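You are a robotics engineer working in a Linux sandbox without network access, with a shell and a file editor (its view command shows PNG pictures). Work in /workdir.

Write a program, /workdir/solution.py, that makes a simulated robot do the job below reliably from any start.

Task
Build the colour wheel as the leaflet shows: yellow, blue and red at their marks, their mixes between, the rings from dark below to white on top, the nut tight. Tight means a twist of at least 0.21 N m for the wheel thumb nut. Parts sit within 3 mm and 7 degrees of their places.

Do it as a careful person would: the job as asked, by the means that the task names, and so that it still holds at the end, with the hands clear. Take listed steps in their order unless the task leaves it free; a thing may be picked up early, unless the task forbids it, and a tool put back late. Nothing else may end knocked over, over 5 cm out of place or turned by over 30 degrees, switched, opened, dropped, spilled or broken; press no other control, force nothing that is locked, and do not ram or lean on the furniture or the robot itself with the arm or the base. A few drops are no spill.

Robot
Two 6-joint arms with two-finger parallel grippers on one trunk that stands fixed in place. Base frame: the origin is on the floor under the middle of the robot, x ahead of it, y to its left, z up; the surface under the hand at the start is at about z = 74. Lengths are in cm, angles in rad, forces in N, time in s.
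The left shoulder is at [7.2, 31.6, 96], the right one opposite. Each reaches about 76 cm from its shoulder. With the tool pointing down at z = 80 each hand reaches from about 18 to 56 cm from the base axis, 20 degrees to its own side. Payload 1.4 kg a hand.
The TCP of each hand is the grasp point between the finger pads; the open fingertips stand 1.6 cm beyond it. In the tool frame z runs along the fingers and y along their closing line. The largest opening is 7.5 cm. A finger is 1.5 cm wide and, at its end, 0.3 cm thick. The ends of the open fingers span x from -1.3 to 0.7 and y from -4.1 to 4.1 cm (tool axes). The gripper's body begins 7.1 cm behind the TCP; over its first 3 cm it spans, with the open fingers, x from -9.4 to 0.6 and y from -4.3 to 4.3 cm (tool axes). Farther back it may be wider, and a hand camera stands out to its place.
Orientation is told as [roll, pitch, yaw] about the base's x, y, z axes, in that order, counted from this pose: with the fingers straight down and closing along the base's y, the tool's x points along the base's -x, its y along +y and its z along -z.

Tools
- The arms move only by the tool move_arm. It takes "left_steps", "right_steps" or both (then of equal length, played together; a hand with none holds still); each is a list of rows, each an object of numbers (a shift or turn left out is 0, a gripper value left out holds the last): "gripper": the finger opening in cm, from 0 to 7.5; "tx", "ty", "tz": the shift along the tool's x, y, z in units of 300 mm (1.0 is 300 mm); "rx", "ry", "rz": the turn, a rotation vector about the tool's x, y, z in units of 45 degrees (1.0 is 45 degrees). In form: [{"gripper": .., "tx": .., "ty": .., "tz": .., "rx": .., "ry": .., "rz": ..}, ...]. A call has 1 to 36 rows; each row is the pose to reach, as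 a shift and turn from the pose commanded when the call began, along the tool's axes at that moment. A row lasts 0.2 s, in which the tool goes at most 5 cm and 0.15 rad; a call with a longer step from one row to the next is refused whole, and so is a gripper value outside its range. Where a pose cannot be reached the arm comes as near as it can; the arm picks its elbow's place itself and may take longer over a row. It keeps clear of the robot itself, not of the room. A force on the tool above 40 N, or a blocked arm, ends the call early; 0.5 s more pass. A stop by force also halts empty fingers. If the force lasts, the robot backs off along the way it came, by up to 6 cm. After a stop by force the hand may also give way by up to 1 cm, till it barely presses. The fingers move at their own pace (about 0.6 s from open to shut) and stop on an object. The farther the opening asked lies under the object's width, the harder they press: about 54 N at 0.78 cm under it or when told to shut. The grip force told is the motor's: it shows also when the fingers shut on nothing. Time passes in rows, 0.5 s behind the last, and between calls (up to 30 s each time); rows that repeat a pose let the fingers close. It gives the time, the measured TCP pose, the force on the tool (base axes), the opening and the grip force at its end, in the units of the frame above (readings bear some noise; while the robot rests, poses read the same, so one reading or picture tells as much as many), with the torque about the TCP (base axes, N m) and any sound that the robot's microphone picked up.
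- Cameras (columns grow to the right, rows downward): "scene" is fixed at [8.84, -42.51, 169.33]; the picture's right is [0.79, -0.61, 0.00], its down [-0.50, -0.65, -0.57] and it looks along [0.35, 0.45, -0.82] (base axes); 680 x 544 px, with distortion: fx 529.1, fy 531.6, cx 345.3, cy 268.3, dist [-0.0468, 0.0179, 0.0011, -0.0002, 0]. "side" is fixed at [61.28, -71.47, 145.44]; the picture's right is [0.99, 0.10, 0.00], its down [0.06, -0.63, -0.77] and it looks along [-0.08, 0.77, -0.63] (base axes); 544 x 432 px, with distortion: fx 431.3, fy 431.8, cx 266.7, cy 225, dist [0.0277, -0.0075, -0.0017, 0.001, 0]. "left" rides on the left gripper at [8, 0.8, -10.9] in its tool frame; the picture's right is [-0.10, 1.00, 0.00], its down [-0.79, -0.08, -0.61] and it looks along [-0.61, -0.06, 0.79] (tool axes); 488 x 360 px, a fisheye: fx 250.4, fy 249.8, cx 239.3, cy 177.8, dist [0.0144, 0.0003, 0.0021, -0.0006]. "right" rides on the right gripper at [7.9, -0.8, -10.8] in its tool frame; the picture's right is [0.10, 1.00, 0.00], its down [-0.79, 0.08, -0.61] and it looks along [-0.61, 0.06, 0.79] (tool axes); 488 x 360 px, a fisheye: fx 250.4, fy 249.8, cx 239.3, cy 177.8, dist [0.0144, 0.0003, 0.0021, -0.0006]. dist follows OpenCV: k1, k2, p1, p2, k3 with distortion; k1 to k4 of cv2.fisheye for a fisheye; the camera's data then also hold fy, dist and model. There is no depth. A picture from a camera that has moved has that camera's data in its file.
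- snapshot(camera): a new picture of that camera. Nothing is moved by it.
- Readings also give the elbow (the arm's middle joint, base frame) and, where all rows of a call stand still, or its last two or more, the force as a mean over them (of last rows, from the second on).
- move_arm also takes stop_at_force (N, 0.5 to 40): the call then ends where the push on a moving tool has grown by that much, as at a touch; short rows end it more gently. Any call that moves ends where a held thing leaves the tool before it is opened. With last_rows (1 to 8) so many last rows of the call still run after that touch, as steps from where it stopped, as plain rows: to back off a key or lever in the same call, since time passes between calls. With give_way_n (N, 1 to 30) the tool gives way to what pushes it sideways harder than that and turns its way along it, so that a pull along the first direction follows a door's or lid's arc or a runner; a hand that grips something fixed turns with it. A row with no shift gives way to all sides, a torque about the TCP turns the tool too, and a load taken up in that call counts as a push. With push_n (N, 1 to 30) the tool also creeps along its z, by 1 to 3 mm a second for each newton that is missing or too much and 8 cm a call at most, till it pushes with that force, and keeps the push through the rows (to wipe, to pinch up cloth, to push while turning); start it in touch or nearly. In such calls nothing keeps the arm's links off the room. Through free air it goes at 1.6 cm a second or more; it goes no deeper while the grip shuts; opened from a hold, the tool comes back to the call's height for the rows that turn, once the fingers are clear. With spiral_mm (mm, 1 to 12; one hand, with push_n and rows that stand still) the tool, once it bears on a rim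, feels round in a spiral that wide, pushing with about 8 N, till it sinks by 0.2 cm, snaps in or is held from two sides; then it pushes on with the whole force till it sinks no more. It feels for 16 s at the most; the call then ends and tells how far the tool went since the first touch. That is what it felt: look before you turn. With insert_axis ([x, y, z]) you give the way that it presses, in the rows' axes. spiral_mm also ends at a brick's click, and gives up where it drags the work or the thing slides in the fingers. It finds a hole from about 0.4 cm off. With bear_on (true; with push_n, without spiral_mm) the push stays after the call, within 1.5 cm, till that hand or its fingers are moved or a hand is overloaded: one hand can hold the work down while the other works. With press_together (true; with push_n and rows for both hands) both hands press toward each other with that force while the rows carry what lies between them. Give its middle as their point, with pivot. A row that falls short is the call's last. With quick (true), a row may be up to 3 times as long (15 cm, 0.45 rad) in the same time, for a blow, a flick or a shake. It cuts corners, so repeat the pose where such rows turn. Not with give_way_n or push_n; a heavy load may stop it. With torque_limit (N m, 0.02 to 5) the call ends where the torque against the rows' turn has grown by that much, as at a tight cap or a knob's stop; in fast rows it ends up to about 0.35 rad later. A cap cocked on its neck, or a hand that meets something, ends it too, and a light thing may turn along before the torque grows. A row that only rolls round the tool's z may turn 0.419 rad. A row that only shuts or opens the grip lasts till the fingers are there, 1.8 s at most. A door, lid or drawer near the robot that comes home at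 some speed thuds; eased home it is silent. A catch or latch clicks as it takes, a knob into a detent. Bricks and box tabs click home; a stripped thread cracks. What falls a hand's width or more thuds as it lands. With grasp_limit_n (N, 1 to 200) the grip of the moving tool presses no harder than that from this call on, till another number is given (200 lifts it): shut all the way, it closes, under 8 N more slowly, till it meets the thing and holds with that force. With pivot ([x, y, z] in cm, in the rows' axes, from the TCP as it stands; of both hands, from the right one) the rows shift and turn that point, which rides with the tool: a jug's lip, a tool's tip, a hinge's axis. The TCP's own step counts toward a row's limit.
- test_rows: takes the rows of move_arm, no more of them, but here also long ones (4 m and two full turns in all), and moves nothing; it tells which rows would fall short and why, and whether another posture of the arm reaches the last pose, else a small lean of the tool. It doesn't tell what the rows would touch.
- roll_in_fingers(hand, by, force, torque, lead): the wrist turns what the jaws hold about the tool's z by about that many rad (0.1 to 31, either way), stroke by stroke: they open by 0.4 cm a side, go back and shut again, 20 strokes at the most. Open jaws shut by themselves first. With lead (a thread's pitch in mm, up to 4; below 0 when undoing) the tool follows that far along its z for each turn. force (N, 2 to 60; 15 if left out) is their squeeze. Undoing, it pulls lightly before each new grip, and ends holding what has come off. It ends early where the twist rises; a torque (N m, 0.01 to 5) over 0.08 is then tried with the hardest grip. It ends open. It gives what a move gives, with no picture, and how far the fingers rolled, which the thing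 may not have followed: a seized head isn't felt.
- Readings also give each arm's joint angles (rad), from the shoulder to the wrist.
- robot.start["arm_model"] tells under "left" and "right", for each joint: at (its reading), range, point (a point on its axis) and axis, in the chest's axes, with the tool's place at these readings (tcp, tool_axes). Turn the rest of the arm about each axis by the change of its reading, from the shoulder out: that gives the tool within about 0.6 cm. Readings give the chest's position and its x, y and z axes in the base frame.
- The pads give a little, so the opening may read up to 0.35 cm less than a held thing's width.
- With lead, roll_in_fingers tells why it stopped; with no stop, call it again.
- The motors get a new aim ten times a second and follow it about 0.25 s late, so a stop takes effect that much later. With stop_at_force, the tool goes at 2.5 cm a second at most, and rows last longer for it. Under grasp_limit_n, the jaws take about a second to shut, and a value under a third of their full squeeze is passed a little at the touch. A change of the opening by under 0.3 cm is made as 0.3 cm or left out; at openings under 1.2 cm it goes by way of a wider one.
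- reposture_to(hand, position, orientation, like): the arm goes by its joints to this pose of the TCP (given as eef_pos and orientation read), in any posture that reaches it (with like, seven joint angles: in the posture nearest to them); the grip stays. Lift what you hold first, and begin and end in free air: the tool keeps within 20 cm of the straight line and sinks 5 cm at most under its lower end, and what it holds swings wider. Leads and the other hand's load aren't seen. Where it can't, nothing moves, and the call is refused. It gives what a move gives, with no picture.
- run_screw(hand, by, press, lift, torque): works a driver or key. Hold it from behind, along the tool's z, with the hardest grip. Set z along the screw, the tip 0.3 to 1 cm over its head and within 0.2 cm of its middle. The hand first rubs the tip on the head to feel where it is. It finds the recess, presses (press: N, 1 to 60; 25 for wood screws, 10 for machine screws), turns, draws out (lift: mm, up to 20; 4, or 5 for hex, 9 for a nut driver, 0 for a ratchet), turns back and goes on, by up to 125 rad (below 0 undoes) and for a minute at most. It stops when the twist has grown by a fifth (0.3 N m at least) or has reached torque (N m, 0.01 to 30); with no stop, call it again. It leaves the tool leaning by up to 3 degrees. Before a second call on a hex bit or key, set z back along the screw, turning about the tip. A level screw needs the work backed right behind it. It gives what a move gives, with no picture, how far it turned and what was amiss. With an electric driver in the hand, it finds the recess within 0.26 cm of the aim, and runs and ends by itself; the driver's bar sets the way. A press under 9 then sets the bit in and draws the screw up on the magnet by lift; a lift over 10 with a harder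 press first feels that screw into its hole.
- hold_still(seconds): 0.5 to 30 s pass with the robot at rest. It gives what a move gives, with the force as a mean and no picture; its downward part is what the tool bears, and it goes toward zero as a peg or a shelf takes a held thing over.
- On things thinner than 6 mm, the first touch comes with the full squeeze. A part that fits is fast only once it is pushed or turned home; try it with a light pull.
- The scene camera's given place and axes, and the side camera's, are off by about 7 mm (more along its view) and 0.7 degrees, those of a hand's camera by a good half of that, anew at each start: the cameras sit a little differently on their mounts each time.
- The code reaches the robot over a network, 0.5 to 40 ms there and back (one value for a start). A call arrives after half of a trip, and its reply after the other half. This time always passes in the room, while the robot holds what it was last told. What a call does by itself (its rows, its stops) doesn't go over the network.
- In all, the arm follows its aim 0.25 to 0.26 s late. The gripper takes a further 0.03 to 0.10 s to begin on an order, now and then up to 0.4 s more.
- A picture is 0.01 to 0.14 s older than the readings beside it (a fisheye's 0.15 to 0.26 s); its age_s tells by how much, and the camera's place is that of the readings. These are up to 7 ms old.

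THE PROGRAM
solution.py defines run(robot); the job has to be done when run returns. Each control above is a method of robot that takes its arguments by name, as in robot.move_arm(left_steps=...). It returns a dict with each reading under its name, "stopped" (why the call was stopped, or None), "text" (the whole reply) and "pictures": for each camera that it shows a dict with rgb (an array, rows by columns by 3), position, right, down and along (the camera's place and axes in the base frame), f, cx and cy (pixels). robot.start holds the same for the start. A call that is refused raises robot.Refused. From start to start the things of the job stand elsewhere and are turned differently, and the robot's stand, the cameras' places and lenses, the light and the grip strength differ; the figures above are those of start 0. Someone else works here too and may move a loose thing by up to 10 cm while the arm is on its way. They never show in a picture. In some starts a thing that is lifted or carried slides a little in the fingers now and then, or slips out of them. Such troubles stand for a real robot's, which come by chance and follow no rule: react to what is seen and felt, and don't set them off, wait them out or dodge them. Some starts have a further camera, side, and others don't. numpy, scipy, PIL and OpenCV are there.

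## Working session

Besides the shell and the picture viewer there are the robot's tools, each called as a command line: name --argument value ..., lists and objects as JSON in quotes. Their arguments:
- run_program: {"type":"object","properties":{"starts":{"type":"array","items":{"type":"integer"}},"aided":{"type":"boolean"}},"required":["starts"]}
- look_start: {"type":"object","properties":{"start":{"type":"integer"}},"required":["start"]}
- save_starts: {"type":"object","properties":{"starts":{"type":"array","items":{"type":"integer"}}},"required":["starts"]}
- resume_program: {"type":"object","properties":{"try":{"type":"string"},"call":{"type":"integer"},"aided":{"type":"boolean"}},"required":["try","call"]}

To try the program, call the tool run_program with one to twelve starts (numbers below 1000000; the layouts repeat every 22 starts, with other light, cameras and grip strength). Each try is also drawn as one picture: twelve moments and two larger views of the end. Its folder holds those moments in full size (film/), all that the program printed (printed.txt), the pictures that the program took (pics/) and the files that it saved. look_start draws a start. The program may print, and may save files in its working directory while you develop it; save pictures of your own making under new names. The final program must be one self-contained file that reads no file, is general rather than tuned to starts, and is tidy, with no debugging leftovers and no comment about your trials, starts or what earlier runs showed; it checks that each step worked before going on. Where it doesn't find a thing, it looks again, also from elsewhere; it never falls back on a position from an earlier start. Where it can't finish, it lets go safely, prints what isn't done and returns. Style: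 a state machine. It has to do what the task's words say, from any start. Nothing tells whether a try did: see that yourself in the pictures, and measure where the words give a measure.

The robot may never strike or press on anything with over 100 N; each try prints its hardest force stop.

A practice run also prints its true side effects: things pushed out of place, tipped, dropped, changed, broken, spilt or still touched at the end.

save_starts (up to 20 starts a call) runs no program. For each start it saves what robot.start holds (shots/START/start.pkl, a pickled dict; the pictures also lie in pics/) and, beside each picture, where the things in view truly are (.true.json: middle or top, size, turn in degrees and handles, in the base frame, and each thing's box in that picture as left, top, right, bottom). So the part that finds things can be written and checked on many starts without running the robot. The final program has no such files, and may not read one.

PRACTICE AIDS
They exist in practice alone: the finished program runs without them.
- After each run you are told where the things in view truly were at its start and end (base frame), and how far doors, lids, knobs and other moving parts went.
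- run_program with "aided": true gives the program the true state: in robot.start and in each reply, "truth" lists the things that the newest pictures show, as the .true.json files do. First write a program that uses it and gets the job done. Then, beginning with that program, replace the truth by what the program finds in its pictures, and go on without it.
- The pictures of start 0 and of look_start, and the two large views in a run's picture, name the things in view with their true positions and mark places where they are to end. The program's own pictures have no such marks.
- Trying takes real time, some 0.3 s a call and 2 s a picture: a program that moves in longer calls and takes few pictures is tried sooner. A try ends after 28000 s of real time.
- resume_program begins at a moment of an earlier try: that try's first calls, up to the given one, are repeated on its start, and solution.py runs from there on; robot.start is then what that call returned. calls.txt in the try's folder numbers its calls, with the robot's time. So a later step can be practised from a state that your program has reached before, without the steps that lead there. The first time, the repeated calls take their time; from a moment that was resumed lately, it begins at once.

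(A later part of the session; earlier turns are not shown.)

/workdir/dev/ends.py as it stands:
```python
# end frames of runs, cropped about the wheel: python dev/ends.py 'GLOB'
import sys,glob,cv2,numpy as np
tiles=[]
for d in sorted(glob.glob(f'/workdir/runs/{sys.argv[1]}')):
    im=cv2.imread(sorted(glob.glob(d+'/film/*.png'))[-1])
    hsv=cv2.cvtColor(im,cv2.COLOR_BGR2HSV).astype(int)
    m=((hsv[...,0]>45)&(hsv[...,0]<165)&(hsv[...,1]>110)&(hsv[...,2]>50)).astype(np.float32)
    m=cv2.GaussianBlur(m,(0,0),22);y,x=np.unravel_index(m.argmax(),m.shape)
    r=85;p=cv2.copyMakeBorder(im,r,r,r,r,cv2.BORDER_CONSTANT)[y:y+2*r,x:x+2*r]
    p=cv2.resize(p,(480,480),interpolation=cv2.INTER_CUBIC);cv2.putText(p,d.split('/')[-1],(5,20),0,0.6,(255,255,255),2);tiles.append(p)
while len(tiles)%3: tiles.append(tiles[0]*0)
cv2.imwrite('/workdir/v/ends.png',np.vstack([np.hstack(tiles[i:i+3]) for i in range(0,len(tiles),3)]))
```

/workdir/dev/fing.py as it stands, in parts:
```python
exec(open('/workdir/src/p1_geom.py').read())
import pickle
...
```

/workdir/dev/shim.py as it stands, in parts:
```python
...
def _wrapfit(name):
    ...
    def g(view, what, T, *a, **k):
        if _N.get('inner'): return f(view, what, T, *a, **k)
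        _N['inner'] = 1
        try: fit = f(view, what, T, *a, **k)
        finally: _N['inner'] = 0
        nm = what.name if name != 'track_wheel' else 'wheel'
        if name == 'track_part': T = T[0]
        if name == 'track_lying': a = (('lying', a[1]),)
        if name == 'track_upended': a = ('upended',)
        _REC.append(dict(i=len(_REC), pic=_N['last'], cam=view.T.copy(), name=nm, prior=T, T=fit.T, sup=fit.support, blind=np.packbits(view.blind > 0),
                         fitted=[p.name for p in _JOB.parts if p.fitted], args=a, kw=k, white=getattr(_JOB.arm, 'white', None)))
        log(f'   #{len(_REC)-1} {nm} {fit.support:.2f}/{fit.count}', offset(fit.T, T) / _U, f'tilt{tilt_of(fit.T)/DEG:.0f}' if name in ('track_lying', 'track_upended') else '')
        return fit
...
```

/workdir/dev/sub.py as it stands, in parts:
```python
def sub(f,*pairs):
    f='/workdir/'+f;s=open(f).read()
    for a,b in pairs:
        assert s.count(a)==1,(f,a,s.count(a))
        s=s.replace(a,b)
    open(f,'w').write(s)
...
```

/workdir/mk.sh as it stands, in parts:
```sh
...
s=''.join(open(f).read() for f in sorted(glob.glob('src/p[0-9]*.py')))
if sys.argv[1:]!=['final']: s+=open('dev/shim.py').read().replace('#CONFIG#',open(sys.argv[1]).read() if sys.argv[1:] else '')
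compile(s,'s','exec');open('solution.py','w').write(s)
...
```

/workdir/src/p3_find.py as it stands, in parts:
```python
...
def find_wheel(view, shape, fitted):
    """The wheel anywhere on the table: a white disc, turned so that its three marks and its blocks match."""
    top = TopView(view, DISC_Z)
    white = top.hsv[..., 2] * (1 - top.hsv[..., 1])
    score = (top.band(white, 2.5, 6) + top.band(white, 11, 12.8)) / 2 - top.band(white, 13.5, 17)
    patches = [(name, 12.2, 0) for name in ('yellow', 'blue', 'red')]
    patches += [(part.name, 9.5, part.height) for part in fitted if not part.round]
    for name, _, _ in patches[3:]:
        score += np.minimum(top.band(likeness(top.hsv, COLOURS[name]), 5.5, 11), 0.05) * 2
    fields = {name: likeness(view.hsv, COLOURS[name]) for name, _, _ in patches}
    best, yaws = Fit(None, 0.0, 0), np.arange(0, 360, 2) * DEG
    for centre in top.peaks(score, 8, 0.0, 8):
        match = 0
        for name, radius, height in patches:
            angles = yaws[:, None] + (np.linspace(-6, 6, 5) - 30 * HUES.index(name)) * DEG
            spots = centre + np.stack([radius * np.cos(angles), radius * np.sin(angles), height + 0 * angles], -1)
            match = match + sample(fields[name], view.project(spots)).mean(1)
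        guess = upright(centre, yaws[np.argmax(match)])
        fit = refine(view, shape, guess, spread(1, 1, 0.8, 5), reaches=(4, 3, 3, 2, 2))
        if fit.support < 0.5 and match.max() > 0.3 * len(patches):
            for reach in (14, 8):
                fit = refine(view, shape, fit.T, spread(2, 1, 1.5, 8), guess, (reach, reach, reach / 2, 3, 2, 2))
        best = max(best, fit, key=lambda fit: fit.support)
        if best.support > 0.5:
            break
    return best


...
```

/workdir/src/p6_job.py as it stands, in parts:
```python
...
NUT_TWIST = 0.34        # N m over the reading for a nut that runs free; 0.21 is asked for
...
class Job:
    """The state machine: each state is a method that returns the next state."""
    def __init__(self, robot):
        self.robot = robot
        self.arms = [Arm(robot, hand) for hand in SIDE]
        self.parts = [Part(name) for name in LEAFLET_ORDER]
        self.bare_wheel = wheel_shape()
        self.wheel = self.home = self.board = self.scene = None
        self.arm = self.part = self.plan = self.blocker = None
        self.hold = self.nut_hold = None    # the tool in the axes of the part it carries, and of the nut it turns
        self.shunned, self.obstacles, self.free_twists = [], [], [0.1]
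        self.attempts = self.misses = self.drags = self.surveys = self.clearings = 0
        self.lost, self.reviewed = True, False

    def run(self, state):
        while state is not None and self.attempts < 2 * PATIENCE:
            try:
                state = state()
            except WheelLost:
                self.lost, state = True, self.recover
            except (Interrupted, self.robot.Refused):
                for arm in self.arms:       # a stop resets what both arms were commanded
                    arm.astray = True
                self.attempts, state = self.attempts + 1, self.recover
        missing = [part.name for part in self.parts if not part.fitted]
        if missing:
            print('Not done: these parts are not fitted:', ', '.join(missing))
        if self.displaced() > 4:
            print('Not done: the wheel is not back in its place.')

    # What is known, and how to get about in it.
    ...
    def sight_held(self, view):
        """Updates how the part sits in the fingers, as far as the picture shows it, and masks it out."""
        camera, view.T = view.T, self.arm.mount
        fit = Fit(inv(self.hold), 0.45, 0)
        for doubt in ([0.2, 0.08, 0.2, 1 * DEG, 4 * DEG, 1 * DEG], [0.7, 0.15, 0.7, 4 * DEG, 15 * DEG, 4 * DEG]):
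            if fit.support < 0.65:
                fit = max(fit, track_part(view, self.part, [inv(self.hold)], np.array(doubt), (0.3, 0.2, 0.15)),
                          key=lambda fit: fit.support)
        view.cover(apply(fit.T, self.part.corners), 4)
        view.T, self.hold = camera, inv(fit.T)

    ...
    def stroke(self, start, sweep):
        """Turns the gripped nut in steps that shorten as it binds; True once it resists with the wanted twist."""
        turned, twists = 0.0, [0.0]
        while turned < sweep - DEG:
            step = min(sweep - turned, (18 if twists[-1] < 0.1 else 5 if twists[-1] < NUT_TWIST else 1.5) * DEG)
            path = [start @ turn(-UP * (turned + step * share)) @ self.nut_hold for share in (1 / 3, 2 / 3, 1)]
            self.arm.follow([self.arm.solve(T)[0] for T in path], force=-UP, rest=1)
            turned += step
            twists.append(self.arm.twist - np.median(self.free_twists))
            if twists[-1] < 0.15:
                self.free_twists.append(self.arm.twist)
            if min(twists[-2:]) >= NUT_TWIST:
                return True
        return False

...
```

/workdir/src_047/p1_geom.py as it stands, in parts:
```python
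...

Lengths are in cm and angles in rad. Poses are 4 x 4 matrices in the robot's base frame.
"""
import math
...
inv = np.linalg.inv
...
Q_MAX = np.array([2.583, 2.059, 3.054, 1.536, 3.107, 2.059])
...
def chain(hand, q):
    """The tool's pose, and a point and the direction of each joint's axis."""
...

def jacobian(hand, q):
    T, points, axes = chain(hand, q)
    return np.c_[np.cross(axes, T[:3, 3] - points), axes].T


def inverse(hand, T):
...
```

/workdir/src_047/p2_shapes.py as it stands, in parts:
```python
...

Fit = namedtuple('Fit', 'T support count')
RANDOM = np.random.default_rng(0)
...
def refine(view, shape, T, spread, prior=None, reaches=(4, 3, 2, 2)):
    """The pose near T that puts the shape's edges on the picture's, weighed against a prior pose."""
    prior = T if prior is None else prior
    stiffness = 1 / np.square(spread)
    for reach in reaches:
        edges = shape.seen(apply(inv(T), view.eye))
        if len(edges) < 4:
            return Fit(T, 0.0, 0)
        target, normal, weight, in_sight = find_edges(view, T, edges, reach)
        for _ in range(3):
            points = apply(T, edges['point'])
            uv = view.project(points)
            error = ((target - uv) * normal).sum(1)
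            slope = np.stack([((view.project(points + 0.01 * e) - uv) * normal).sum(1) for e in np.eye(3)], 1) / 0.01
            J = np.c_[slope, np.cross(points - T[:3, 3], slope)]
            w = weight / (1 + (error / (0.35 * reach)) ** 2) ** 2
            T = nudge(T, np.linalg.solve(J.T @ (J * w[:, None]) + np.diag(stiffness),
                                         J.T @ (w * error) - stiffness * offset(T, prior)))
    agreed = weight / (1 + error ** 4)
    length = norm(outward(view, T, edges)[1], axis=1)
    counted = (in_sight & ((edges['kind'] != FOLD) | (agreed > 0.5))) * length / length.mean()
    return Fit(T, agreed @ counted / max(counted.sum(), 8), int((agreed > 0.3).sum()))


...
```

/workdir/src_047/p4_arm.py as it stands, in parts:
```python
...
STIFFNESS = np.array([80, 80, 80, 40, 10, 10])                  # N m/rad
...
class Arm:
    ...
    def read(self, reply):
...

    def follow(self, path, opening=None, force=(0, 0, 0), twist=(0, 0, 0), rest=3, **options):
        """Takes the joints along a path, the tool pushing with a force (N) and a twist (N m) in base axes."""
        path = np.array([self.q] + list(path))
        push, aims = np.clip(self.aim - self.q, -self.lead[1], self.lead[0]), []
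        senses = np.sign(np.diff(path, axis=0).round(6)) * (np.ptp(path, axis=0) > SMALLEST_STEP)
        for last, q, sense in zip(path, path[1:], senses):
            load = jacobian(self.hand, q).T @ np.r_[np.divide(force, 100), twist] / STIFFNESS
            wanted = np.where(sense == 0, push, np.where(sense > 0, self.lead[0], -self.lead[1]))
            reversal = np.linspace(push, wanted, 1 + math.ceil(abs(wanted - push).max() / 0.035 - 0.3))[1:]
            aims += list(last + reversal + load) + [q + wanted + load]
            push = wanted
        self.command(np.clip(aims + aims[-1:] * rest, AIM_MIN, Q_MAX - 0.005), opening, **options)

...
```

```bash
cd /workdir; cp -r src src_048; python - <<'P'
exec(open('/workdir/dev/sub.py').read())
sub('src/p1_geom.py',
('''Lengths are in cm and angles in rad. Poses are 4 x 4 matrices in the robot's base frame.
''','''The robot finds the wheel and the parts by fitting their outlines to its pictures, learns each arm's errors from
pictures of the wheel, and slides the wheel into reach. Then it takes one part after another (dragging it nearer or
taking it anew where need be), lines it up over its seat by sight, and checks that it went there. It turns the nut
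until the twist is felt, and slides the wheel back. The state machine is the class Job.

Lengths are in cm and angles in rad. Poses are 4 x 4 matrices in the robot's base frame.
'''))
sub('src/p2_shapes.py',
("Fit = namedtuple('Fit', 'T support count')","Fit = namedtuple('Fit', 'T support')    # support: the share of the edges in sight that the picture bears out"),
("return Fit(T, 0.0, 0)","return Fit(T, 0.0)"),
("Fit(T, agreed @ counted / max(counted.sum(), 8), int((agreed > 0.3).sum()))","Fit(T, agreed @ counted / max(counted.sum(), 8))"))
sub('src/p3_find.py',("Fit(None, 0.0, 0)","Fit(None, 0.0)"))
sub('src/p4_arm.py',
("force=(0, 0, 0), twist=(0, 0, 0), rest=3, **options):","force=(0, 0, 0), rest=3):"),
("the tool pushing with a force (N) and a twist (N m) in base axes.","the tool pushing with a force (N, in base axes)."),
("load = jacobian(self.hand, q).T @ np.r_[np.divide(force, 100), twist] / STIFFNESS","load = np.divide(force, 100) @ jacobian(self.hand, q) / STIFFNESS"),
("AIM_MIN, Q_MAX - 0.005), opening, **options)","AIM_MIN, Q_MAX - 0.005), opening)"))
sub('src/p1_geom.py',
("""def jacobian(hand, q):
    T, points, axes = chain(hand, q)
    return np.c_[np.cross(axes, T[:3, 3] - points), axes].T
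""","""def jacobian(hand, q):
    \"\"\"How the TCP shifts as each joint turns.\"\"\"
    T, points, axes = chain(hand, q)
    return np.cross(axes, T[:3, 3] - points).T
"""))
sub('src/p6_job.py',
("Fit(inv(self.hold), 0.45, 0)","Fit(inv(self.hold), 0.45)"),
("""        self.lost, self.reviewed = True, False
""","""        self.lost, self.reviewed = True, False
        self.twist = 0.0                    # with which the nut last resisted
"""),
("""            print('Not done: these parts are not fitted:', ', '.join(missing))
""","""            print('Not done: these parts are not fitted:', ', '.join(missing))
        else:
            print(f'All parts are fitted, and the nut is tightened with {self.twist:.2f} N m.')
"""),
("""            if min(twists[-2:]) >= NUT_TWIST:
""","""            self.twist = min(twists[-2:])
            if self.twist >= NUT_TWIST:
"""))
sub('dev/shim.py',("{fit.support:.2f}/{fit.count}","{fit.support:.2f}"))
P
./mk.sh final; grep -n "jacobian\|\.follow(\|\.slide(.*=\|\.swing(.*=" solution.py | grep -o "[a-z_]*=" | sort | uniq -c; grep -n jacobian solution.py; awk 'length>120' solution.py; python - <<'P'
import numpy as np,glob
new={};exec(open('/workdir/solution.py').read(),new)
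old={};exec(''.join(open(f).read() for f in sorted(glob.glob('/workdir/src_048/p[0-9]*.py'))),old)
q=np.array([.2,.3,1.4,.5,1.3,.2]);F=np.array([3.,-2,5])
print(old['jacobian']('left',q).T@np.r_[F/100,0,0,0], (F/100)@new['jacobian']('left',q))
P
grep -n -i "start [0-9]\|trial\|debug\|earlier run\|open(\|pickle\|truth" solution.py; sed -n 1,22p solution.py
```

```text
      1 =
      8 force=
      8 pace=
      3 rest=
      2 start=
128:def jacobian(hand, q):
916:            load = np.divide(force, 100) @ jacobian(self.hand, q) / STIFFNESS
[-1.44026415 -2.17742664 -2.42867199 -1.24625896  0.35670946 -0.04756548] [-1.44026415 -2.17742664 -2.42867199 -1.24625896  0.35670946 -0.04756548]
"""Builds the colour wheel: twelve blocks on their pegs, five rings on the post, the nut tight.

The robot finds the wheel and the parts by fitting their outlines to its pictures, learns each arm's errors from
pictures of the wheel, and slides the wheel into reach. Then it takes one part after another (dragging it nearer or
taking it anew where need be), lines it up over its seat by sight, and checks that it went there. It turns the nut
until the twist is felt, and slides the wheel back. The state machine is the class Job.

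Lengths are in cm and angles in rad. Poses are 4 x 4 matrices in the robot's base frame.
"""
import math
from collections import namedtuple
from itertools import product, takewhile

import cv2
import numpy as np
from scipy.optimize import least_squares, linear_sum_assignment, linprog
from scipy.spatial import ConvexHull
from scipy.spatial.transform import Rotation

cv2.setNumThreads(1)

# ---------------------------------------------------------------------------- geometry
```

run_program --starts '[122,123,124,125,126,127,128,129,131,137,156,20]'

```text
start 122: the program ran to its end; ended at 2149 s after 866 calls; force stops 0; side effects: none; picture: runs/050_start122/film.png
truly, at the start (base frame, cm): wheel base middle [54.0, 16.0, 80.8], turned -90.0 degrees; yellow colour block middle [37.2, 54.4, 75.5], turned 88.0 degrees; lime colour block middle [38.3, -29.2, 74.9], turned 122.0 degrees; green colour block middle [42.1, 38.2, 76.1], turned 3.0 degrees; teal colour block middle [36.8, -5.6, 74.9], turned 77.0 degrees; blue colour block middle [53.6, 54.3, 76.1], turned -62.0 degrees; indigo colour block middle [34.6, -13.4, 74.9], turned 144.0 degrees; violet colour block middle [69.3, 46.2, 76.1], turned -107.0 degrees; magenta colour block middle [68.2, -28.8, 75.6], turned 97.0 degrees; red colour block middle [44.6, -3.8, 76.1], turned -74.0 degrees; vermilion colour block middle [70.4, 58.3, 76.1], turned -140.0 degrees; orange colour block middle [65.6, -13.9, 76.1], turned 154.0 degrees; amber colour block middle [53.0, 44.1, 76.1], turned 57.0 degrees; black tone ring middle [63.4, -5.4, 76.0], turned -52.0 degrees; umber tone ring middle [53.0, 36.0, 76.0], turned -90.0 degrees; ochre tone ring middle [52.5, -25.4, 76.0], turned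 -10.0 degrees
truly, at the end (base frame, cm): wheel base middle [53.1, 16.1, 80.8], turned -90.0 degrees; yellow colour block middle [61.9, 16.2, 77.9], turned -90.0 degrees; lime colour block middle [60.2, 12.1, 77.9], turned -120.0 degrees; green colour block middle [57.4, 8.8, 77.9], turned -151.0 degrees; teal colour block middle [53.1, 8.0, 77.9], turned -180.0 degrees; blue colour block middle [48.7, 8.4, 77.9], turned 150.0 degrees; indigo colour block middle [46.1, 12.0, 77.9], turned 121.0 degrees; violet colour block middle [44.6, 16.1, 77.9], turned 92.0 degrees; magenta colour block middle [46.0, 20.1, 77.9], turned 61.0 degrees; red colour block middle [48.6, 23.8, 77.9], turned 30.0 degrees; vermilion colour block middle [53.0, 24.2, 77.9], turned 0.0 degrees; orange colour block middle [57.3, 23.5, 77.9], turned -30.0 degrees; amber colour block middle [60.1, 20.2, 77.9], turned -59.0 degrees; black tone ring middle [53.1, 16.1, 77.8], turned -33.0 degrees; umber tone ring middle [53.1, 16.1, 79.4], turned -120.0 degrees; ochre tone ring middle [53.1, 16.1, 81.0], turned 27.0 degrees
All parts are fitted, and the nut is tightened with 0.34 N m.

start 123: the program ran to its end; ended at 2569 s after 985 calls; force stops 0; side effects: none; picture: runs/050_start123/film.png
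truly, at the start (base frame, cm): wheel base middle [54.0, 16.0, 80.8], turned -90.0 degrees; yellow colour block middle [43.1, 52.8, 76.1], turned -168.0 degrees; lime colour block middle [36.4, -18.9, 75.4], turned -40.0 degrees; green colour block middle [52.1, 45.4, 76.1], turned 117.0 degrees; teal colour block middle [52.9, -4.0, 76.1], turned -99.0 degrees; blue colour block middle [34.7, 41.9, 74.9], turned -124.0 degrees; indigo colour block middle [51.7, -28.7, 75.5], turned 3.0 degrees; violet colour block middle [70.1, 43.6, 76.1], turned -51.0 degrees; magenta colour block middle [69.5, -21.6, 76.1], turned -164.0 degrees; red colour block middle [44.6, -3.8, 76.1], turned -74.0 degrees; vermilion colour block middle [69.2, 59.4, 76.0], turned 26.0 degrees; orange colour block middle [59.5, -16.6, 76.1], turned -80.0 degrees; amber colour block middle [43.1, 61.0, 75.6], turned 31.0 degrees; black tone ring middle [62.0, -4.0, 76.0], turned -90.0 degrees; umber tone ring middle [53.0, 36.0, 76.0], turned -90.0 degrees; ochre tone ring middle [53.0, -22.0, 76.0], turned -90.0 degrees
truly, at the end (base frame, cm): wheel base middle [53.6, 16.0, 80.8], turned -90.0 degrees; yellow colour block middle [62.5, 16.1, 77.9], turned -89.0 degrees; lime colour block middle [60.7, 12.0, 77.9], turned -120.0 degrees; green colour block middle [57.9, 8.7, 77.9], turned -150.0 degrees; teal colour block middle [53.7, 7.8, 77.9], turned -180.0 degrees; blue colour block middle [49.2, 8.3, 77.9], turned 151.0 degrees; indigo colour block middle [46.6, 11.9, 77.9], turned 120.0 degrees; violet colour block middle [45.1, 15.9, 77.9], turned 90.0 degrees; magenta colour block middle [46.5, 20.0, 77.9], turned 61.0 degrees; red colour block middle [49.1, 23.6, 77.9],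 turned 32.0 degrees; vermilion colour block middle [53.5, 24.2, 77.9], turned 0.0 degrees; orange colour block middle [57.8, 23.4, 77.9], turned -29.0 degrees; amber colour block middle [60.6, 20.1, 77.9], turned -59.0 degrees; black tone ring middle [53.6, 16.0, 77.8], turned -75.0 degrees; umber tone ring middle [53.6, 16.1, 79.4], turned -105.0 degrees; ochre tone ring middle [53.6, 16.0, 81.0], turned -58.0 degrees
All parts are fitted, and the nut is tightened with 0.43 N m.

start 124: the program ran to its end; ended at 1930 s after 804 calls; force stops 0; side effects: none; picture: runs/050_start124/film.png
truly, at the start (base frame, cm): wheel base middle [54.0, -4.0, 80.8], turned -90.0 degrees; yellow colour block middle [53.5, 24.6, 76.1], turned -130.0 degrees; lime colour block middle [35.3, -32.6, 74.9], turned 93.0 degrees; green colour block middle [38.7, 37.0, 75.9], turned 6.0 degrees; teal colour block middle [43.8, -22.3, 76.1], turned -63.0 degrees; blue colour block middle [34.6, 28.5, 74.9], turned 128.0 degrees; indigo colour block middle [45.6, -36.1, 76.1], turned -100.0 degrees; violet colour block middle [71.1, 27.1, 76.1], turned 101.0 degrees; magenta colour block middle [59.6, -46.0, 76.1], turned -172.0 degrees; red colour block middle [35.4, -21.1, 74.9], turned -96.0 degrees; vermilion colour block middle [64.8, 13.9, 76.1], turned 25.0 degrees; orange colour block middle [69.9, -22.8, 76.1], turned -99.0 degrees; amber colour block middle [35.4, 18.9, 74.9], turned -139.0 degrees; black tone ring middle [62.0, -22.1, 76.0], turned -120.0 degrees; umber tone ring middle [53.0, 16.0, 76.0], turned -90.0 degrees; ochre tone ring middle [53.0, -42.0, 76.0], turned -90.0 degrees
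truly, at the end (base frame, cm): wheel base middle [53.7, -4.0, 80.8], turned -93.0 degrees; yellow colour block middle [62.5, -4.4, 77.9], turned -93.0 degrees; lime colour block middle [60.5, -8.5, 77.9], turned -124.0 degrees; green colour block middle [57.5, -11.6, 77.9], turned -154.0 degrees; teal colour block middle [53.2, -12.2, 77.9], turned 177.0 degrees; blue colour block middle [48.9, -11.4, 77.9], turned 147.0 degrees; indigo colour block middle [46.4, -7.7, 77.9], turned 117.0 degrees; violet colour block middle [45.2, -3.5, 77.9], turned 87.0 degrees; magenta colour block middle [46.9, 0.5, 77.9], turned 56.0 degrees; red colour block middle [49.7, 3.9, 77.9], turned 27.0 degrees; vermilion colour block middle [54.1, 4.1, 77.9], turned -3.0 degrees; orange colour block middle [58.3, 3.1, 77.9], turned -32.0 degrees; amber colour block middle [61.0, -0.3, 77.9], turned -63.0 degrees; black tone ring middle [53.7, -4.0, 77.8], turned -100.0 degrees; umber tone ring middle [53.7, -4.0, 79.4], turned -123.0 degrees; ochre tone ring middle [53.7, -4.0, 81.0], turned -54.0 degrees
All parts are fitted, and the nut is tightened with 0.42 N m.

start 125: the program ran to its end; ended at 1982 s after 802 calls; force stops 0; side effects: none; picture: runs/050_start125/film.png
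truly, at the start (base frame, cm): wheel base middle [54.0, -4.0, 80.8], turned -90.0 degrees; yellow colour block middle [53.5, 24.6, 76.1], turned -130.0 degrees; lime colour block middle [45.6, -44.6, 76.1], turned 78.0 degrees; green colour block middle [35.8, 24.3, 74.9], turned -167.0 degrees; teal colour block middle [52.9, -24.0, 76.1], turned -99.0 degrees; blue colour block middle [45.1, 18.2, 76.1], turned 80.0 degrees; indigo colour block middle [35.4, -31.0, 74.9], turned 12.0 degrees; violet colour block middle [62.4, 23.5, 76.1], turned 135.0 degrees; magenta colour block middle [66.6, -38.9, 76.1], turned 16.0 degrees; red colour block middle [34.3, -22.9, 74.9], turned 129.0 degrees; vermilion colour block middle [70.7, 35.5, 76.1], turned -90.0 degrees; orange colour block middle [68.7, -24.5, 76.1], turned -75.0 degrees; amber colour block middle [40.7, 39.5, 76.0], turned -24.0 degrees; black tone ring middle [62.0, -24.0, 76.0], turned -90.0 degrees; umber tone ring middle [53.0, 16.0, 76.0], turned -90.0 degrees; ochre tone ring middle [52.4, -42.7, 76.0], turned -7.0 degrees
truly, at the end (base frame, cm): wheel base middle [55.1, -3.8, 80.8], turned -99.0 degrees; yellow colour block middle [63.9, -5.2, 77.9], turned -99.0 degrees; lime colour block middle [61.5, -8.9, 77.9], turned -129.0 degrees; green colour block middle [58.2, -11.7, 77.9], turned -159.0 degrees; teal colour block middle [53.9, -11.9, 77.9], turned 171.0 degrees; blue colour block middle [49.6, -10.7, 77.9], turned 141.0 degrees; indigo colour block middle [47.5, -6.8, 77.9], turned 111.0 degrees; violet colour block middle [46.7, -2.5, 77.9], turned 81.0 degrees; magenta colour block middle [48.8, 1.3, 77.9], turned 51.0 degrees; red colour block middle [51.9, 4.4, 77.9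], turned 22.0 degrees; vermilion colour block middle [56.4, 4.3, 77.9], turned -8.0 degrees; orange colour block middle [60.4, 2.8, 77.9], turned -38.0 degrees; amber colour block middle [62.7, -0.9, 77.9], turned -69.0 degrees; black tone ring middle [55.1, -3.8, 77.8], turned -51.0 degrees; umber tone ring middle [55.1, -3.8, 79.4], turned -126.0 degrees; ochre tone ring middle [55.1, -3.8, 81.0], turned 44.0 degrees
All parts are fitted, and the nut is tightened with 0.34 N m.

start 126: the program ran to its end; ended at 2004 s after 821 calls; force stops 0; side effects: none; picture: runs/050_start126/film.png
truly, at the start (base frame, cm): wheel base middle [54.0, -4.0, 80.8], turned -90.0 degrees; yellow colour block middle [53.5, 24.6, 76.1], turned -130.0 degrees; lime colour block middle [54.5, -48.6, 75.6], turned 175.0 degrees; green colour block middle [34.5, 18.6, 74.9], turned 105.0 degrees; teal colour block middle [53.5, -22.2, 76.1], turned -82.0 degrees; blue colour block middle [51.2, 35.2, 76.1], turned -64.0 degrees; indigo colour block middle [45.8, -52.0, 74.9], turned 51.0 degrees; violet colour block middle [68.3, 14.8, 76.1], turned -35.0 degrees; magenta colour block middle [64.1, -34.7, 76.1], turned 81.0 degrees; red colour block middle [44.3, -27.7, 76.1], turned 117.0 degrees; vermilion colour block middle [71.1, 31.4, 76.1], turned 12.0 degrees; orange colour block middle [69.4, -22.3, 76.1], turned 96.0 degrees; amber colour block middle [36.1, 39.0, 74.9], turned -118.0 degrees; black tone ring middle [60.2, -21.8, 76.0], turned 174.0 degrees; umber tone ring middle [53.0, 16.0, 76.0], turned -90.0 degrees; ochre tone ring middle [53.0, -42.0, 76.0], turned -90.0 degrees
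truly, at the end (base frame, cm): wheel base middle [53.4, -4.6, 80.8], turned -94.0 degrees; yellow colour block middle [62.2, -5.3, 77.9], turned -94.0 degrees; lime colour block middle [60.2, -9.2, 77.9], turned -125.0 degrees; green colour block middle [57.1, -12.2, 77.9], turned -155.0 degrees; teal colour block middle [52.8, -12.7, 77.9], turned 176.0 degrees; blue colour block middle [48.4, -11.9, 77.9], turned 146.0 degrees; indigo colour block middle [46.1, -8.2, 77.9], turned 116.0 degrees; violet colour block middle [44.9, -4.0, 77.9], turned 86.0 degrees; magenta colour block middle [46.7, 0.0, 77.9], turned 56.0 degrees; red colour block middle [49.5, 3.3, 77.9], turned 26.0 degrees; vermilion colour block middle [54.0, 3.5, 77.9], turned -3.0 degrees; orange colour block middle [58.2, 2.4, 77.9], turned -34.0 degrees; amber colour block middle [60.8, -1.1, 77.9], turned -65.0 degrees; black tone ring middle [53.4, -4.6, 77.8], turned -158.0 degrees; umber tone ring middle [53.4, -4.6, 79.4], turned -120.0 degrees; ochre tone ring middle [53.4, -4.6, 81.0], turned -47.0 degrees
All parts are fitted, and the nut is tightened with 0.37 N m.

start 127: the program ran to its end; ended at 2064 s after 824 calls; force stops 0; side effects: none; picture: runs/050_start127/film.png
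truly, at the start (base frame, cm): wheel base middle [54.0, 11.0, 80.8], turned -90.0 degrees; yellow colour block middle [53.5, 39.6, 76.1], turned -130.0 degrees; lime colour block middle [44.5, -35.2, 74.9], turned 177.0 degrees; green colour block middle [35.1, 41.9, 74.9], turned 93.0 degrees; teal colour block middle [52.9, -9.0, 76.1], turned -99.0 degrees; blue colour block middle [37.1, 32.5, 75.5], turned -3.0 degrees; indigo colour block middle [52.0, -25.1, 76.1], turned 44.0 degrees; violet colour block middle [72.5, 45.1, 75.7], turned 15.0 degrees; magenta colour block middle [71.9, -26.2, 76.0], turned -117.0 degrees; red colour block middle [40.9, -8.5, 76.1], turned -5.0 degrees; vermilion colour block middle [72.4, 34.7, 75.8], turned -67.0 degrees; orange colour block middle [63.4, -26.7, 76.1], turned 148.0 degrees; amber colour block middle [50.3, 55.2, 75.8], turned 53.0 degrees; black tone ring middle [63.1, -10.1, 76.0], turned -72.0 degrees; umber tone ring middle [53.0, 31.0, 76.0], turned -90.0 degrees; ochre tone ring middle [53.1, -33.0, 75.6], turned 141.0 degrees
truly, at the end (base frame, cm): wheel base middle [53.1, 11.1, 80.8], turned -84.0 degrees; yellow colour block middle [61.9, 12.0, 77.9], turned -84.0 degrees; lime colour block middle [60.5, 7.8, 77.9], turned -114.0 degrees; green colour block middle [58.0, 4.2, 77.9], turned -144.0 degrees; teal colour block middle [53.9, 3.0, 77.9], turned -174.0 degrees; blue colour block middle [49.4, 3.0, 77.9], turned 156.0 degrees; indigo colour block middle [46.4, 6.3, 77.9], turned 126.0 degrees; violet colour block middle [44.6, 10.2, 77.9], turned 96.0 degrees; magenta colour block middle [45.6, 14.4, 77.9], turned 66.0 degrees; red colour block middle [47.9, 18.3, 77.9], turned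 36.0 degrees; vermilion colour block middle [52.3, 19.2, 77.9], turned 5.0 degrees; orange colour block middle [56.6, 18.9, 77.9], turned -24.0 degrees; amber colour block middle [59.7, 15.8, 77.9], turned -54.0 degrees; black tone ring middle [53.1, 11.1, 77.8], turned -36.0 degrees; umber tone ring middle [53.1, 11.1, 79.4], turned -106.0 degrees; ochre tone ring middle [53.1, 11.1, 81.0], turned -124.0 degrees
All parts are fitted, and the nut is tightened with 0.40 N m.

start 128: the program ran to its end; ended at 1889 s after 792 calls; force stops 0; side effects: none; picture: runs/050_start128/film.png
truly, at the start (base frame, cm): wheel base middle [54.0, 6.0, 80.8], turned -90.0 degrees; yellow colour block middle [35.6, 48.3, 74.9], turned 80.0 degrees; lime colour block middle [35.2, -25.7, 74.9], turned 124.0 degrees; green colour block middle [35.6, 23.1, 74.9], turned 25.0 degrees; teal colour block middle [45.1, -17.5, 76.1], turned 136.0 degrees; blue colour block middle [53.5, 36.7, 76.1], turned 31.0 degrees; indigo colour block middle [36.2, -37.1, 74.9], turned -48.0 degrees; violet colour block middle [71.4, 39.0, 76.1], turned 72.0 degrees; magenta colour block middle [69.8, -20.7, 76.1], turned 13.0 degrees; red colour block middle [36.0, -14.8, 74.9], turned 25.0 degrees; vermilion colour block middle [61.8, 52.2, 75.4], turned -134.0 degrees; orange colour block middle [66.6, -35.6, 76.1], turned -73.0 degrees; amber colour block middle [50.8, 46.8, 76.1], turned -167.0 degrees; black tone ring middle [62.0, -14.0, 76.0], turned -90.0 degrees; umber tone ring middle [53.5, 24.2, 76.0], turned 41.0 degrees; ochre tone ring middle [53.6, -34.6, 76.0], turned 22.0 degrees
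truly, at the end (base frame, cm): wheel base middle [53.1, 6.1, 80.8], turned -85.0 degrees; yellow colour block middle [61.8, 7.0, 77.9], turned -84.0 degrees; lime colour block middle [60.5, 2.8, 77.9], turned -115.0 degrees; green colour block middle [58.0, -0.8, 77.9], turned -144.0 degrees; teal colour block middle [53.8, -2.0, 77.9], turned -175.0 degrees; blue colour block middle [49.3, -1.9, 77.9], turned 155.0 degrees; indigo colour block middle [46.4, 1.4, 77.9], turned 126.0 degrees; violet colour block middle [44.6, 5.3, 77.9], turned 96.0 degrees; magenta colour block middle [45.7, 9.5, 77.9], turned 65.0 degrees; red colour block middle [47.9, 13.4, 77.9], turned 35.0 degrees; vermilion colour block middle [52.3, 14.3, 77.9], turned 6.0 degrees; orange colour block middle [56.6, 13.9, 77.9], turned -25.0 degrees; amber colour block middle [59.7, 10.9, 77.9], turned -54.0 degrees; black tone ring middle [53.0, 6.1, 77.8], turned -53.0 degrees; umber tone ring middle [53.1, 6.2, 79.4], turned 26.0 degrees; ochre tone ring middle [53.1, 6.2, 81.0], turned 71.0 degrees
All parts are fitted, and the nut is tightened with 0.41 N m.

start 129: the program ran to its end; ended at 2175 s after 894 calls; force stops 0; side effects: none; picture: runs/050_start129/film.png
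truly, at the start (base frame, cm): wheel base middle [54.0, -4.0, 80.8], turned -90.0 degrees; yellow colour block middle [53.5, 24.6, 76.1], turned -130.0 degrees; lime colour block middle [41.3, -48.4, 75.7], turned -39.0 degrees; green colour block middle [34.8, 24.9, 74.9], turned 117.0 degrees; teal colour block middle [52.8, -22.6, 76.1], turned -140.0 degrees; blue colour block middle [53.3, 37.3, 76.1], turned -163.0 degrees; indigo colour block middle [43.7, -37.2, 76.1], turned 127.0 degrees; violet colour block middle [68.2, 24.0, 76.1], turned 74.0 degrees; magenta colour block middle [64.2, -47.2, 76.1], turned -12.0 degrees; red colour block middle [34.0, -24.6, 74.9], turned -22.0 degrees; vermilion colour block middle [69.7, 34.6, 76.1], turned 12.0 degrees; orange colour block middle [68.7, -24.3, 76.1], turned 145.0 degrees; amber colour block middle [40.2, 38.2, 76.1], turned -57.0 degrees; black tone ring middle [60.5, -25.4, 76.0], turned -10.0 degrees; umber tone ring middle [53.0, 16.0, 76.0], turned -90.0 degrees; ochre tone ring middle [53.0, -42.0, 76.0], turned -90.0 degrees
truly, at the end (base frame, cm): wheel base middle [54.5, -3.5, 80.8], turned -92.0 degrees; yellow colour block middle [63.4, -3.9, 77.9], turned -92.0 degrees; lime colour block middle [61.4, -7.9, 77.9], turned -123.0 degrees; green colour block middle [58.5, -11.1, 77.9], turned -152.0 degrees; teal colour block middle [54.2, -11.7, 77.9], turned 178.0 degrees; blue colour block middle [49.8, -11.0, 77.9], turned 147.0 degrees; indigo colour block middle [47.3, -7.4, 77.9], turned 116.0 degrees; violet colour block middle [46.0, -3.2, 77.9], turned 88.0 degrees; magenta colour block middle [47.6, 0.8, 77.9], turned 58.0 degrees; red colour block middle [50.4, 4.3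, 77.9], turned 28.0 degrees; vermilion colour block middle [54.8, 4.6, 77.9], turned -2.0 degrees; orange colour block middle [59.1, 3.7, 77.9], turned -32.0 degrees; amber colour block middle [61.7, 0.3, 77.9], turned -62.0 degrees; black tone ring middle [54.5, -3.6, 77.8], turned 15.0 degrees; umber tone ring middle [54.5, -3.6, 79.4], turned -119.0 degrees; ochre tone ring middle [54.5, -3.6, 81.0], turned -48.0 degrees
All parts are fitted, and the nut is tightened with 0.38 N m.

start 131: the program ran to its end; ended at 2005 s after 836 calls; force stops 0; side effects: none; picture: runs/050_start131/film.png
truly, at the start (base frame, cm): wheel base middle [54.0, 1.0, 80.8], turned -90.0 degrees; yellow colour block middle [43.8, 41.8, 76.1], turned -150.0 degrees; lime colour block middle [38.6, -34.8, 75.8], turned -44.0 degrees; green colour block middle [36.9, 22.1, 74.9], turned 21.0 degrees; teal colour block middle [43.7, -17.4, 76.1], turned -8.0 degrees; blue colour block middle [53.0, 43.8, 76.1], turned -175.0 degrees; indigo colour block middle [50.7, -44.7, 74.9], turned -169.0 degrees; violet colour block middle [68.2, 20.3, 76.1], turned -110.0 degrees; magenta colour block middle [66.3, -41.9, 76.1], turned -32.0 degrees; red colour block middle [34.9, -17.7, 74.9], turned 16.0 degrees; vermilion colour block middle [65.9, 47.5, 74.9], turned 63.0 degrees; orange colour block middle [67.6, -29.1, 76.1], turned 176.0 degrees; amber colour block middle [35.6, 35.3, 74.9], turned -173.0 degrees; black tone ring middle [59.9, -17.5, 76.0], turned 167.0 degrees; umber tone ring middle [53.0, 21.0, 76.0], turned -90.0 degrees; ochre tone ring middle [53.0, -37.0, 76.0], turned -90.0 degrees
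truly, at the end (base frame, cm): wheel base middle [53.5, 1.1, 80.8], turned -88.0 degrees; yellow colour block middle [62.3, 1.4, 77.9], turned -88.0 degrees; lime colour block middle [60.6, -2.7, 77.9], turned -119.0 degrees; green colour block middle [57.9, -6.1, 77.9], turned -149.0 degrees; teal colour block middle [53.7, -7.0, 77.9], turned -179.0 degrees; blue colour block middle [49.3, -6.6, 77.9], turned 153.0 degrees; indigo colour block middle [46.5, -3.2, 77.9], turned 121.0 degrees; violet colour block middle [44.9, 0.9, 77.9], turned 91.0 degrees; magenta colour block middle [46.3, 5.0, 77.9], turned 63.0 degrees; red colour block middle [48.8, 8.7, 77.9], turned 32.0 degrees; vermilion colour block middle [53.2, 9.3, 77.9], turned 2.0 degrees; orange colour block middle [57.5, 8.6, 77.9], turned -28.0 degrees; amber colour block middle [60.4, 5.4, 77.9], turned -59.0 degrees; black tone ring middle [53.5, 1.1, 77.8], turned 179.0 degrees; umber tone ring middle [53.5, 1.1, 79.4], turned -128.0 degrees; ochre tone ring middle [53.5, 1.2, 81.0], turned -48.0 degrees
All parts are fitted, and the nut is tightened with 0.37 N m.

start 137: the program ran to its end; ended at 2069 s after 843 calls; force stops 0; side effects: none; picture: runs/050_start137/film.png
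truly, at the start (base frame, cm): wheel base middle [54.0, 6.0, 80.8], turned -90.0 degrees; yellow colour block middle [53.5, 34.6, 76.1], turned -130.0 degrees; lime colour block middle [43.5, -38.0, 75.8], turned -127.0 degrees; green colour block middle [39.6, 27.5, 76.1], turned -105.0 degrees; teal colour block middle [47.9, -12.1, 76.1], turned 71.0 degrees; blue colour block middle [52.6, 45.4, 76.1], turned -5.0 degrees; indigo colour block middle [35.2, -30.8, 74.9], turned -139.0 degrees; violet colour block middle [72.2, 40.7, 75.9], turned -155.0 degrees; magenta colour block middle [69.4, -18.4, 76.1], turned 74.0 degrees; red colour block middle [34.3, -19.9, 74.9], turned -114.0 degrees; vermilion colour block middle [70.8, 23.2, 76.1], turned 101.0 degrees; orange colour block middle [68.1, -28.2, 76.1], turned -152.0 degrees; amber colour block middle [43.1, 50.0, 75.7], turned -100.0 degrees; black tone ring middle [62.0, -14.0, 76.0], turned -90.0 degrees; umber tone ring middle [53.0, 26.0, 76.0], turned -90.0 degrees; ochre tone ring middle [52.3, -34.4, 76.0], turned 171.0 degrees
truly, at the end (base frame, cm): wheel base middle [53.4, 6.0, 80.8], turned -86.0 degrees; yellow colour block middle [62.3, 6.7, 77.9], turned -86.0 degrees; lime colour block middle [60.8, 2.4, 77.9], turned -116.0 degrees; green colour block middle [58.2, -1.1, 77.9], turned -145.0 degrees; teal colour block middle [54.0, -2.1, 77.9], turned -176.0 degrees; blue colour block middle [49.6, -2.0, 77.9], turned 154.0 degrees; indigo colour block middle [46.7, 1.4, 77.9], turned 124.0 degrees; violet colour block middle [45.0, 5.4, 77.9], turned 94.0 degrees; magenta colour block middle [46.1, 9.6, 77.9], turned 64.0 degrees; red colour block middle [48.5, 13.4, 77.9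], turned 34.0 degrees; vermilion colour block middle [52.9, 14.1, 77.9], turned 5.0 degrees; orange colour block middle [57.2, 13.6, 77.9], turned -26.0 degrees; amber colour block middle [60.2, 10.6, 77.9], turned -56.0 degrees; black tone ring middle [53.4, 6.0, 77.8], turned -55.0 degrees; umber tone ring middle [53.5, 6.0, 79.4], turned -114.0 degrees; ochre tone ring middle [53.4, 6.0, 81.0], turned -134.0 degrees
All parts are fitted, and the nut is tightened with 0.40 N m.

start 156: the program ran to its end; ended at 1991 s after 832 calls; force stops 0; side effects: none; picture: runs/050_start156/film.png
truly, at the start (base frame, cm): wheel base middle [54.4, -2.4, 80.8], turned -90.0 degrees; yellow colour block middle [34.9, 22.5, 74.9], turned 46.0 degrees; lime colour block middle [53.7, -47.7, 75.5], turned -22.0 degrees; green colour block middle [44.6, 17.8, 76.1], turned -56.0 degrees; teal colour block middle [45.5, -26.4, 76.1], turned -14.0 degrees; blue colour block middle [41.0, 38.4, 76.1], turned -156.0 degrees; indigo colour block middle [37.5, -37.8, 75.5], turned -121.0 degrees; violet colour block middle [69.0, 17.8, 76.1], turned 97.0 degrees; magenta colour block middle [70.7, -27.2, 76.1], turned 150.0 degrees; red colour block middle [36.2, -25.1, 74.9], turned 108.0 degrees; vermilion colour block middle [61.7, 43.4, 75.4], turned 127.0 degrees; orange colour block middle [72.3, -37.5, 76.0], turned -54.0 degrees; amber colour block middle [35.5, 29.7, 74.9], turned -1.0 degrees; black tone ring middle [62.4, -22.4, 76.0], turned -90.0 degrees; umber tone ring middle [53.3, 17.6, 76.0], turned -90.0 degrees; ochre tone ring middle [53.6, -38.6, 76.0], turned 0.0 degrees
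truly, at the end (base frame, cm): wheel base middle [54.6, -2.6, 80.8], turned -94.0 degrees; yellow colour block middle [63.4, -3.3, 77.9], turned -93.0 degrees; lime colour block middle [61.4, -7.2, 77.9], turned -123.0 degrees; green colour block middle [58.3, -10.3, 77.9], turned -154.0 degrees; teal colour block middle [54.0, -10.8, 77.9], turned 176.0 degrees; blue colour block middle [49.7, -10.0, 77.9], turned 147.0 degrees; indigo colour block middle [47.3, -6.2, 77.9], turned 116.0 degrees; violet colour block middle [46.2, -2.0, 77.9], turned 86.0 degrees; magenta colour block middle [47.9, 1.9, 77.9], turned 57.0 degrees; red colour block middle [50.8, 5.4, 77.9], turned 26.0 degrees; vermilion colour block middle [55.2, 5.5, 77.9], turned -3.0 degrees; orange colour block middle [59.4, 4.4, 77.9], turned -34.0 degrees; amber colour block middle [61.9, 0.9, 77.9], turned -64.0 degrees; black tone ring middle [54.6, -2.7, 77.8], turned -71.0 degrees; umber tone ring middle [54.6, -2.6, 79.4], turned -126.0 degrees; ochre tone ring middle [54.6, -2.7, 81.0], turned 34.0 degrees
All parts are fitted, and the nut is tightened with 0.39 N m.

start 20: the program ran to its end; ended at 2015 s after 817 calls; force stops 0; side effects: none; picture: runs/050_start20/film.png
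truly, at the start (base frame, cm): wheel base middle [54.0, 1.0, 80.8], turned -90.0 degrees; yellow colour block middle [46.8, 41.3, 76.1], turned 4.0 degrees; lime colour block middle [42.8, -46.8, 74.9], turned -117.0 degrees; green colour block middle [38.6, 20.3, 75.9], turned 52.0 degrees; teal colour block middle [53.0, -21.8, 76.1], turned 76.0 degrees; blue colour block middle [36.3, 30.0, 74.9], turned 69.0 degrees; indigo colour block middle [37.4, -31.3, 75.5], turned -18.0 degrees; violet colour block middle [63.0, 47.0, 75.4], turned -146.0 degrees; magenta colour block middle [58.5, -37.4, 76.1], turned 143.0 degrees; red colour block middle [44.3, -20.1, 76.1], turned 87.0 degrees; vermilion colour block middle [61.0, 23.8, 76.1], turned -87.0 degrees; orange colour block middle [65.3, -25.9, 76.1], turned 113.0 degrees; amber colour block middle [37.9, 43.5, 75.6], turned 66.0 degrees; black tone ring middle [62.0, -19.0, 76.0], turned -90.0 degrees; umber tone ring middle [53.0, 21.0, 76.0], turned -90.0 degrees; ochre tone ring middle [53.1, -44.6, 74.8], turned 78.0 degrees
truly, at the end (base frame, cm): wheel base middle [54.9, 1.2, 80.8], turned -94.0 degrees; yellow colour block middle [63.7, 0.6, 77.9], turned -93.0 degrees; lime colour block middle [61.6, -3.4, 77.9], turned -124.0 degrees; green colour block middle [58.6, -6.5, 77.9], turned -154.0 degrees; teal colour block middle [54.3, -7.0, 77.9], turned 175.0 degrees; blue colour block middle [49.9, -6.1, 77.9], turned 146.0 degrees; indigo colour block middle [47.5, -2.4, 77.9], turned 116.0 degrees; violet colour block middle [46.4, 1.8, 77.9], turned 85.0 degrees; magenta colour block middle [48.1, 5.7, 77.9], turned 56.0 degrees; red colour block middle [51.0, 9.1, 77.9], turned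 26.0 degrees; vermilion colour block middle [55.4, 9.3, 77.9], turned -4.0 degrees; orange colour block middle [59.6, 8.2, 77.9], turned -34.0 degrees; amber colour block middle [62.2, 4.8, 77.9], turned -63.0 degrees; black tone ring middle [54.9, 1.2, 77.8], turned -63.0 degrees; umber tone ring middle [54.8, 1.2, 79.4], turned -112.0 degrees; ochre tone ring middle [54.9, 1.2, 81.0], turned 175.0 degrees
All parts are fitted, and the nut is tightened with 0.36 N m.
```

```bash
cd /workdir; python dev/ends.py '050_*'; for d in runs/050_*; do cmp -s $d/solution.py solution.py && echo -n "same "; echo "$d $(ls $d | tr '\n' ' ') reposture: $(grep -c reposture $d/calls.txt)"; done; head -5 runs/050_start123/calls.txt; grep -v "s move_arm$\|s snapshot$" runs/050_start123/calls.txt
```

```text
same runs/050_start122 calls.txt film film.png pics printed.txt solution.py  reposture: 4
same runs/050_start123 calls.txt film film.png pics printed.txt solution.py  reposture: 2
same runs/050_start124 calls.txt film film.png pics printed.txt solution.py  reposture: 5
same runs/050_start125 calls.txt film film.png pics printed.txt solution.py  reposture: 5
same runs/050_start126 calls.txt film film.png pics printed.txt solution.py  reposture: 4
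same runs/050_start127 calls.txt film film.png pics printed.txt solution.py  reposture: 4
same runs/050_start128 calls.txt film film.png pics printed.txt solution.py  reposture: 4
same runs/050_start129 calls.txt film film.png pics printed.txt solution.py  reposture: 4
same runs/050_start131 calls.txt film film.png pics printed.txt solution.py  reposture: 2
same runs/050_start137 calls.txt film film.png pics printed.txt solution.py  reposture: 4
same runs/050_start156 calls.txt film film.png pics printed.txt solution.py  reposture: 2
same runs/050_start20 calls.txt film film.png pics printed.txt solution.py  reposture: 2
1 0.8 s reposture_to
2 4.8 s move_arm
3 5.5 s reposture_to
4 9.4 s move_arm
5 9.4 s snapshot
1 0.8 s reposture_to
3 5.5 s reposture_to
```

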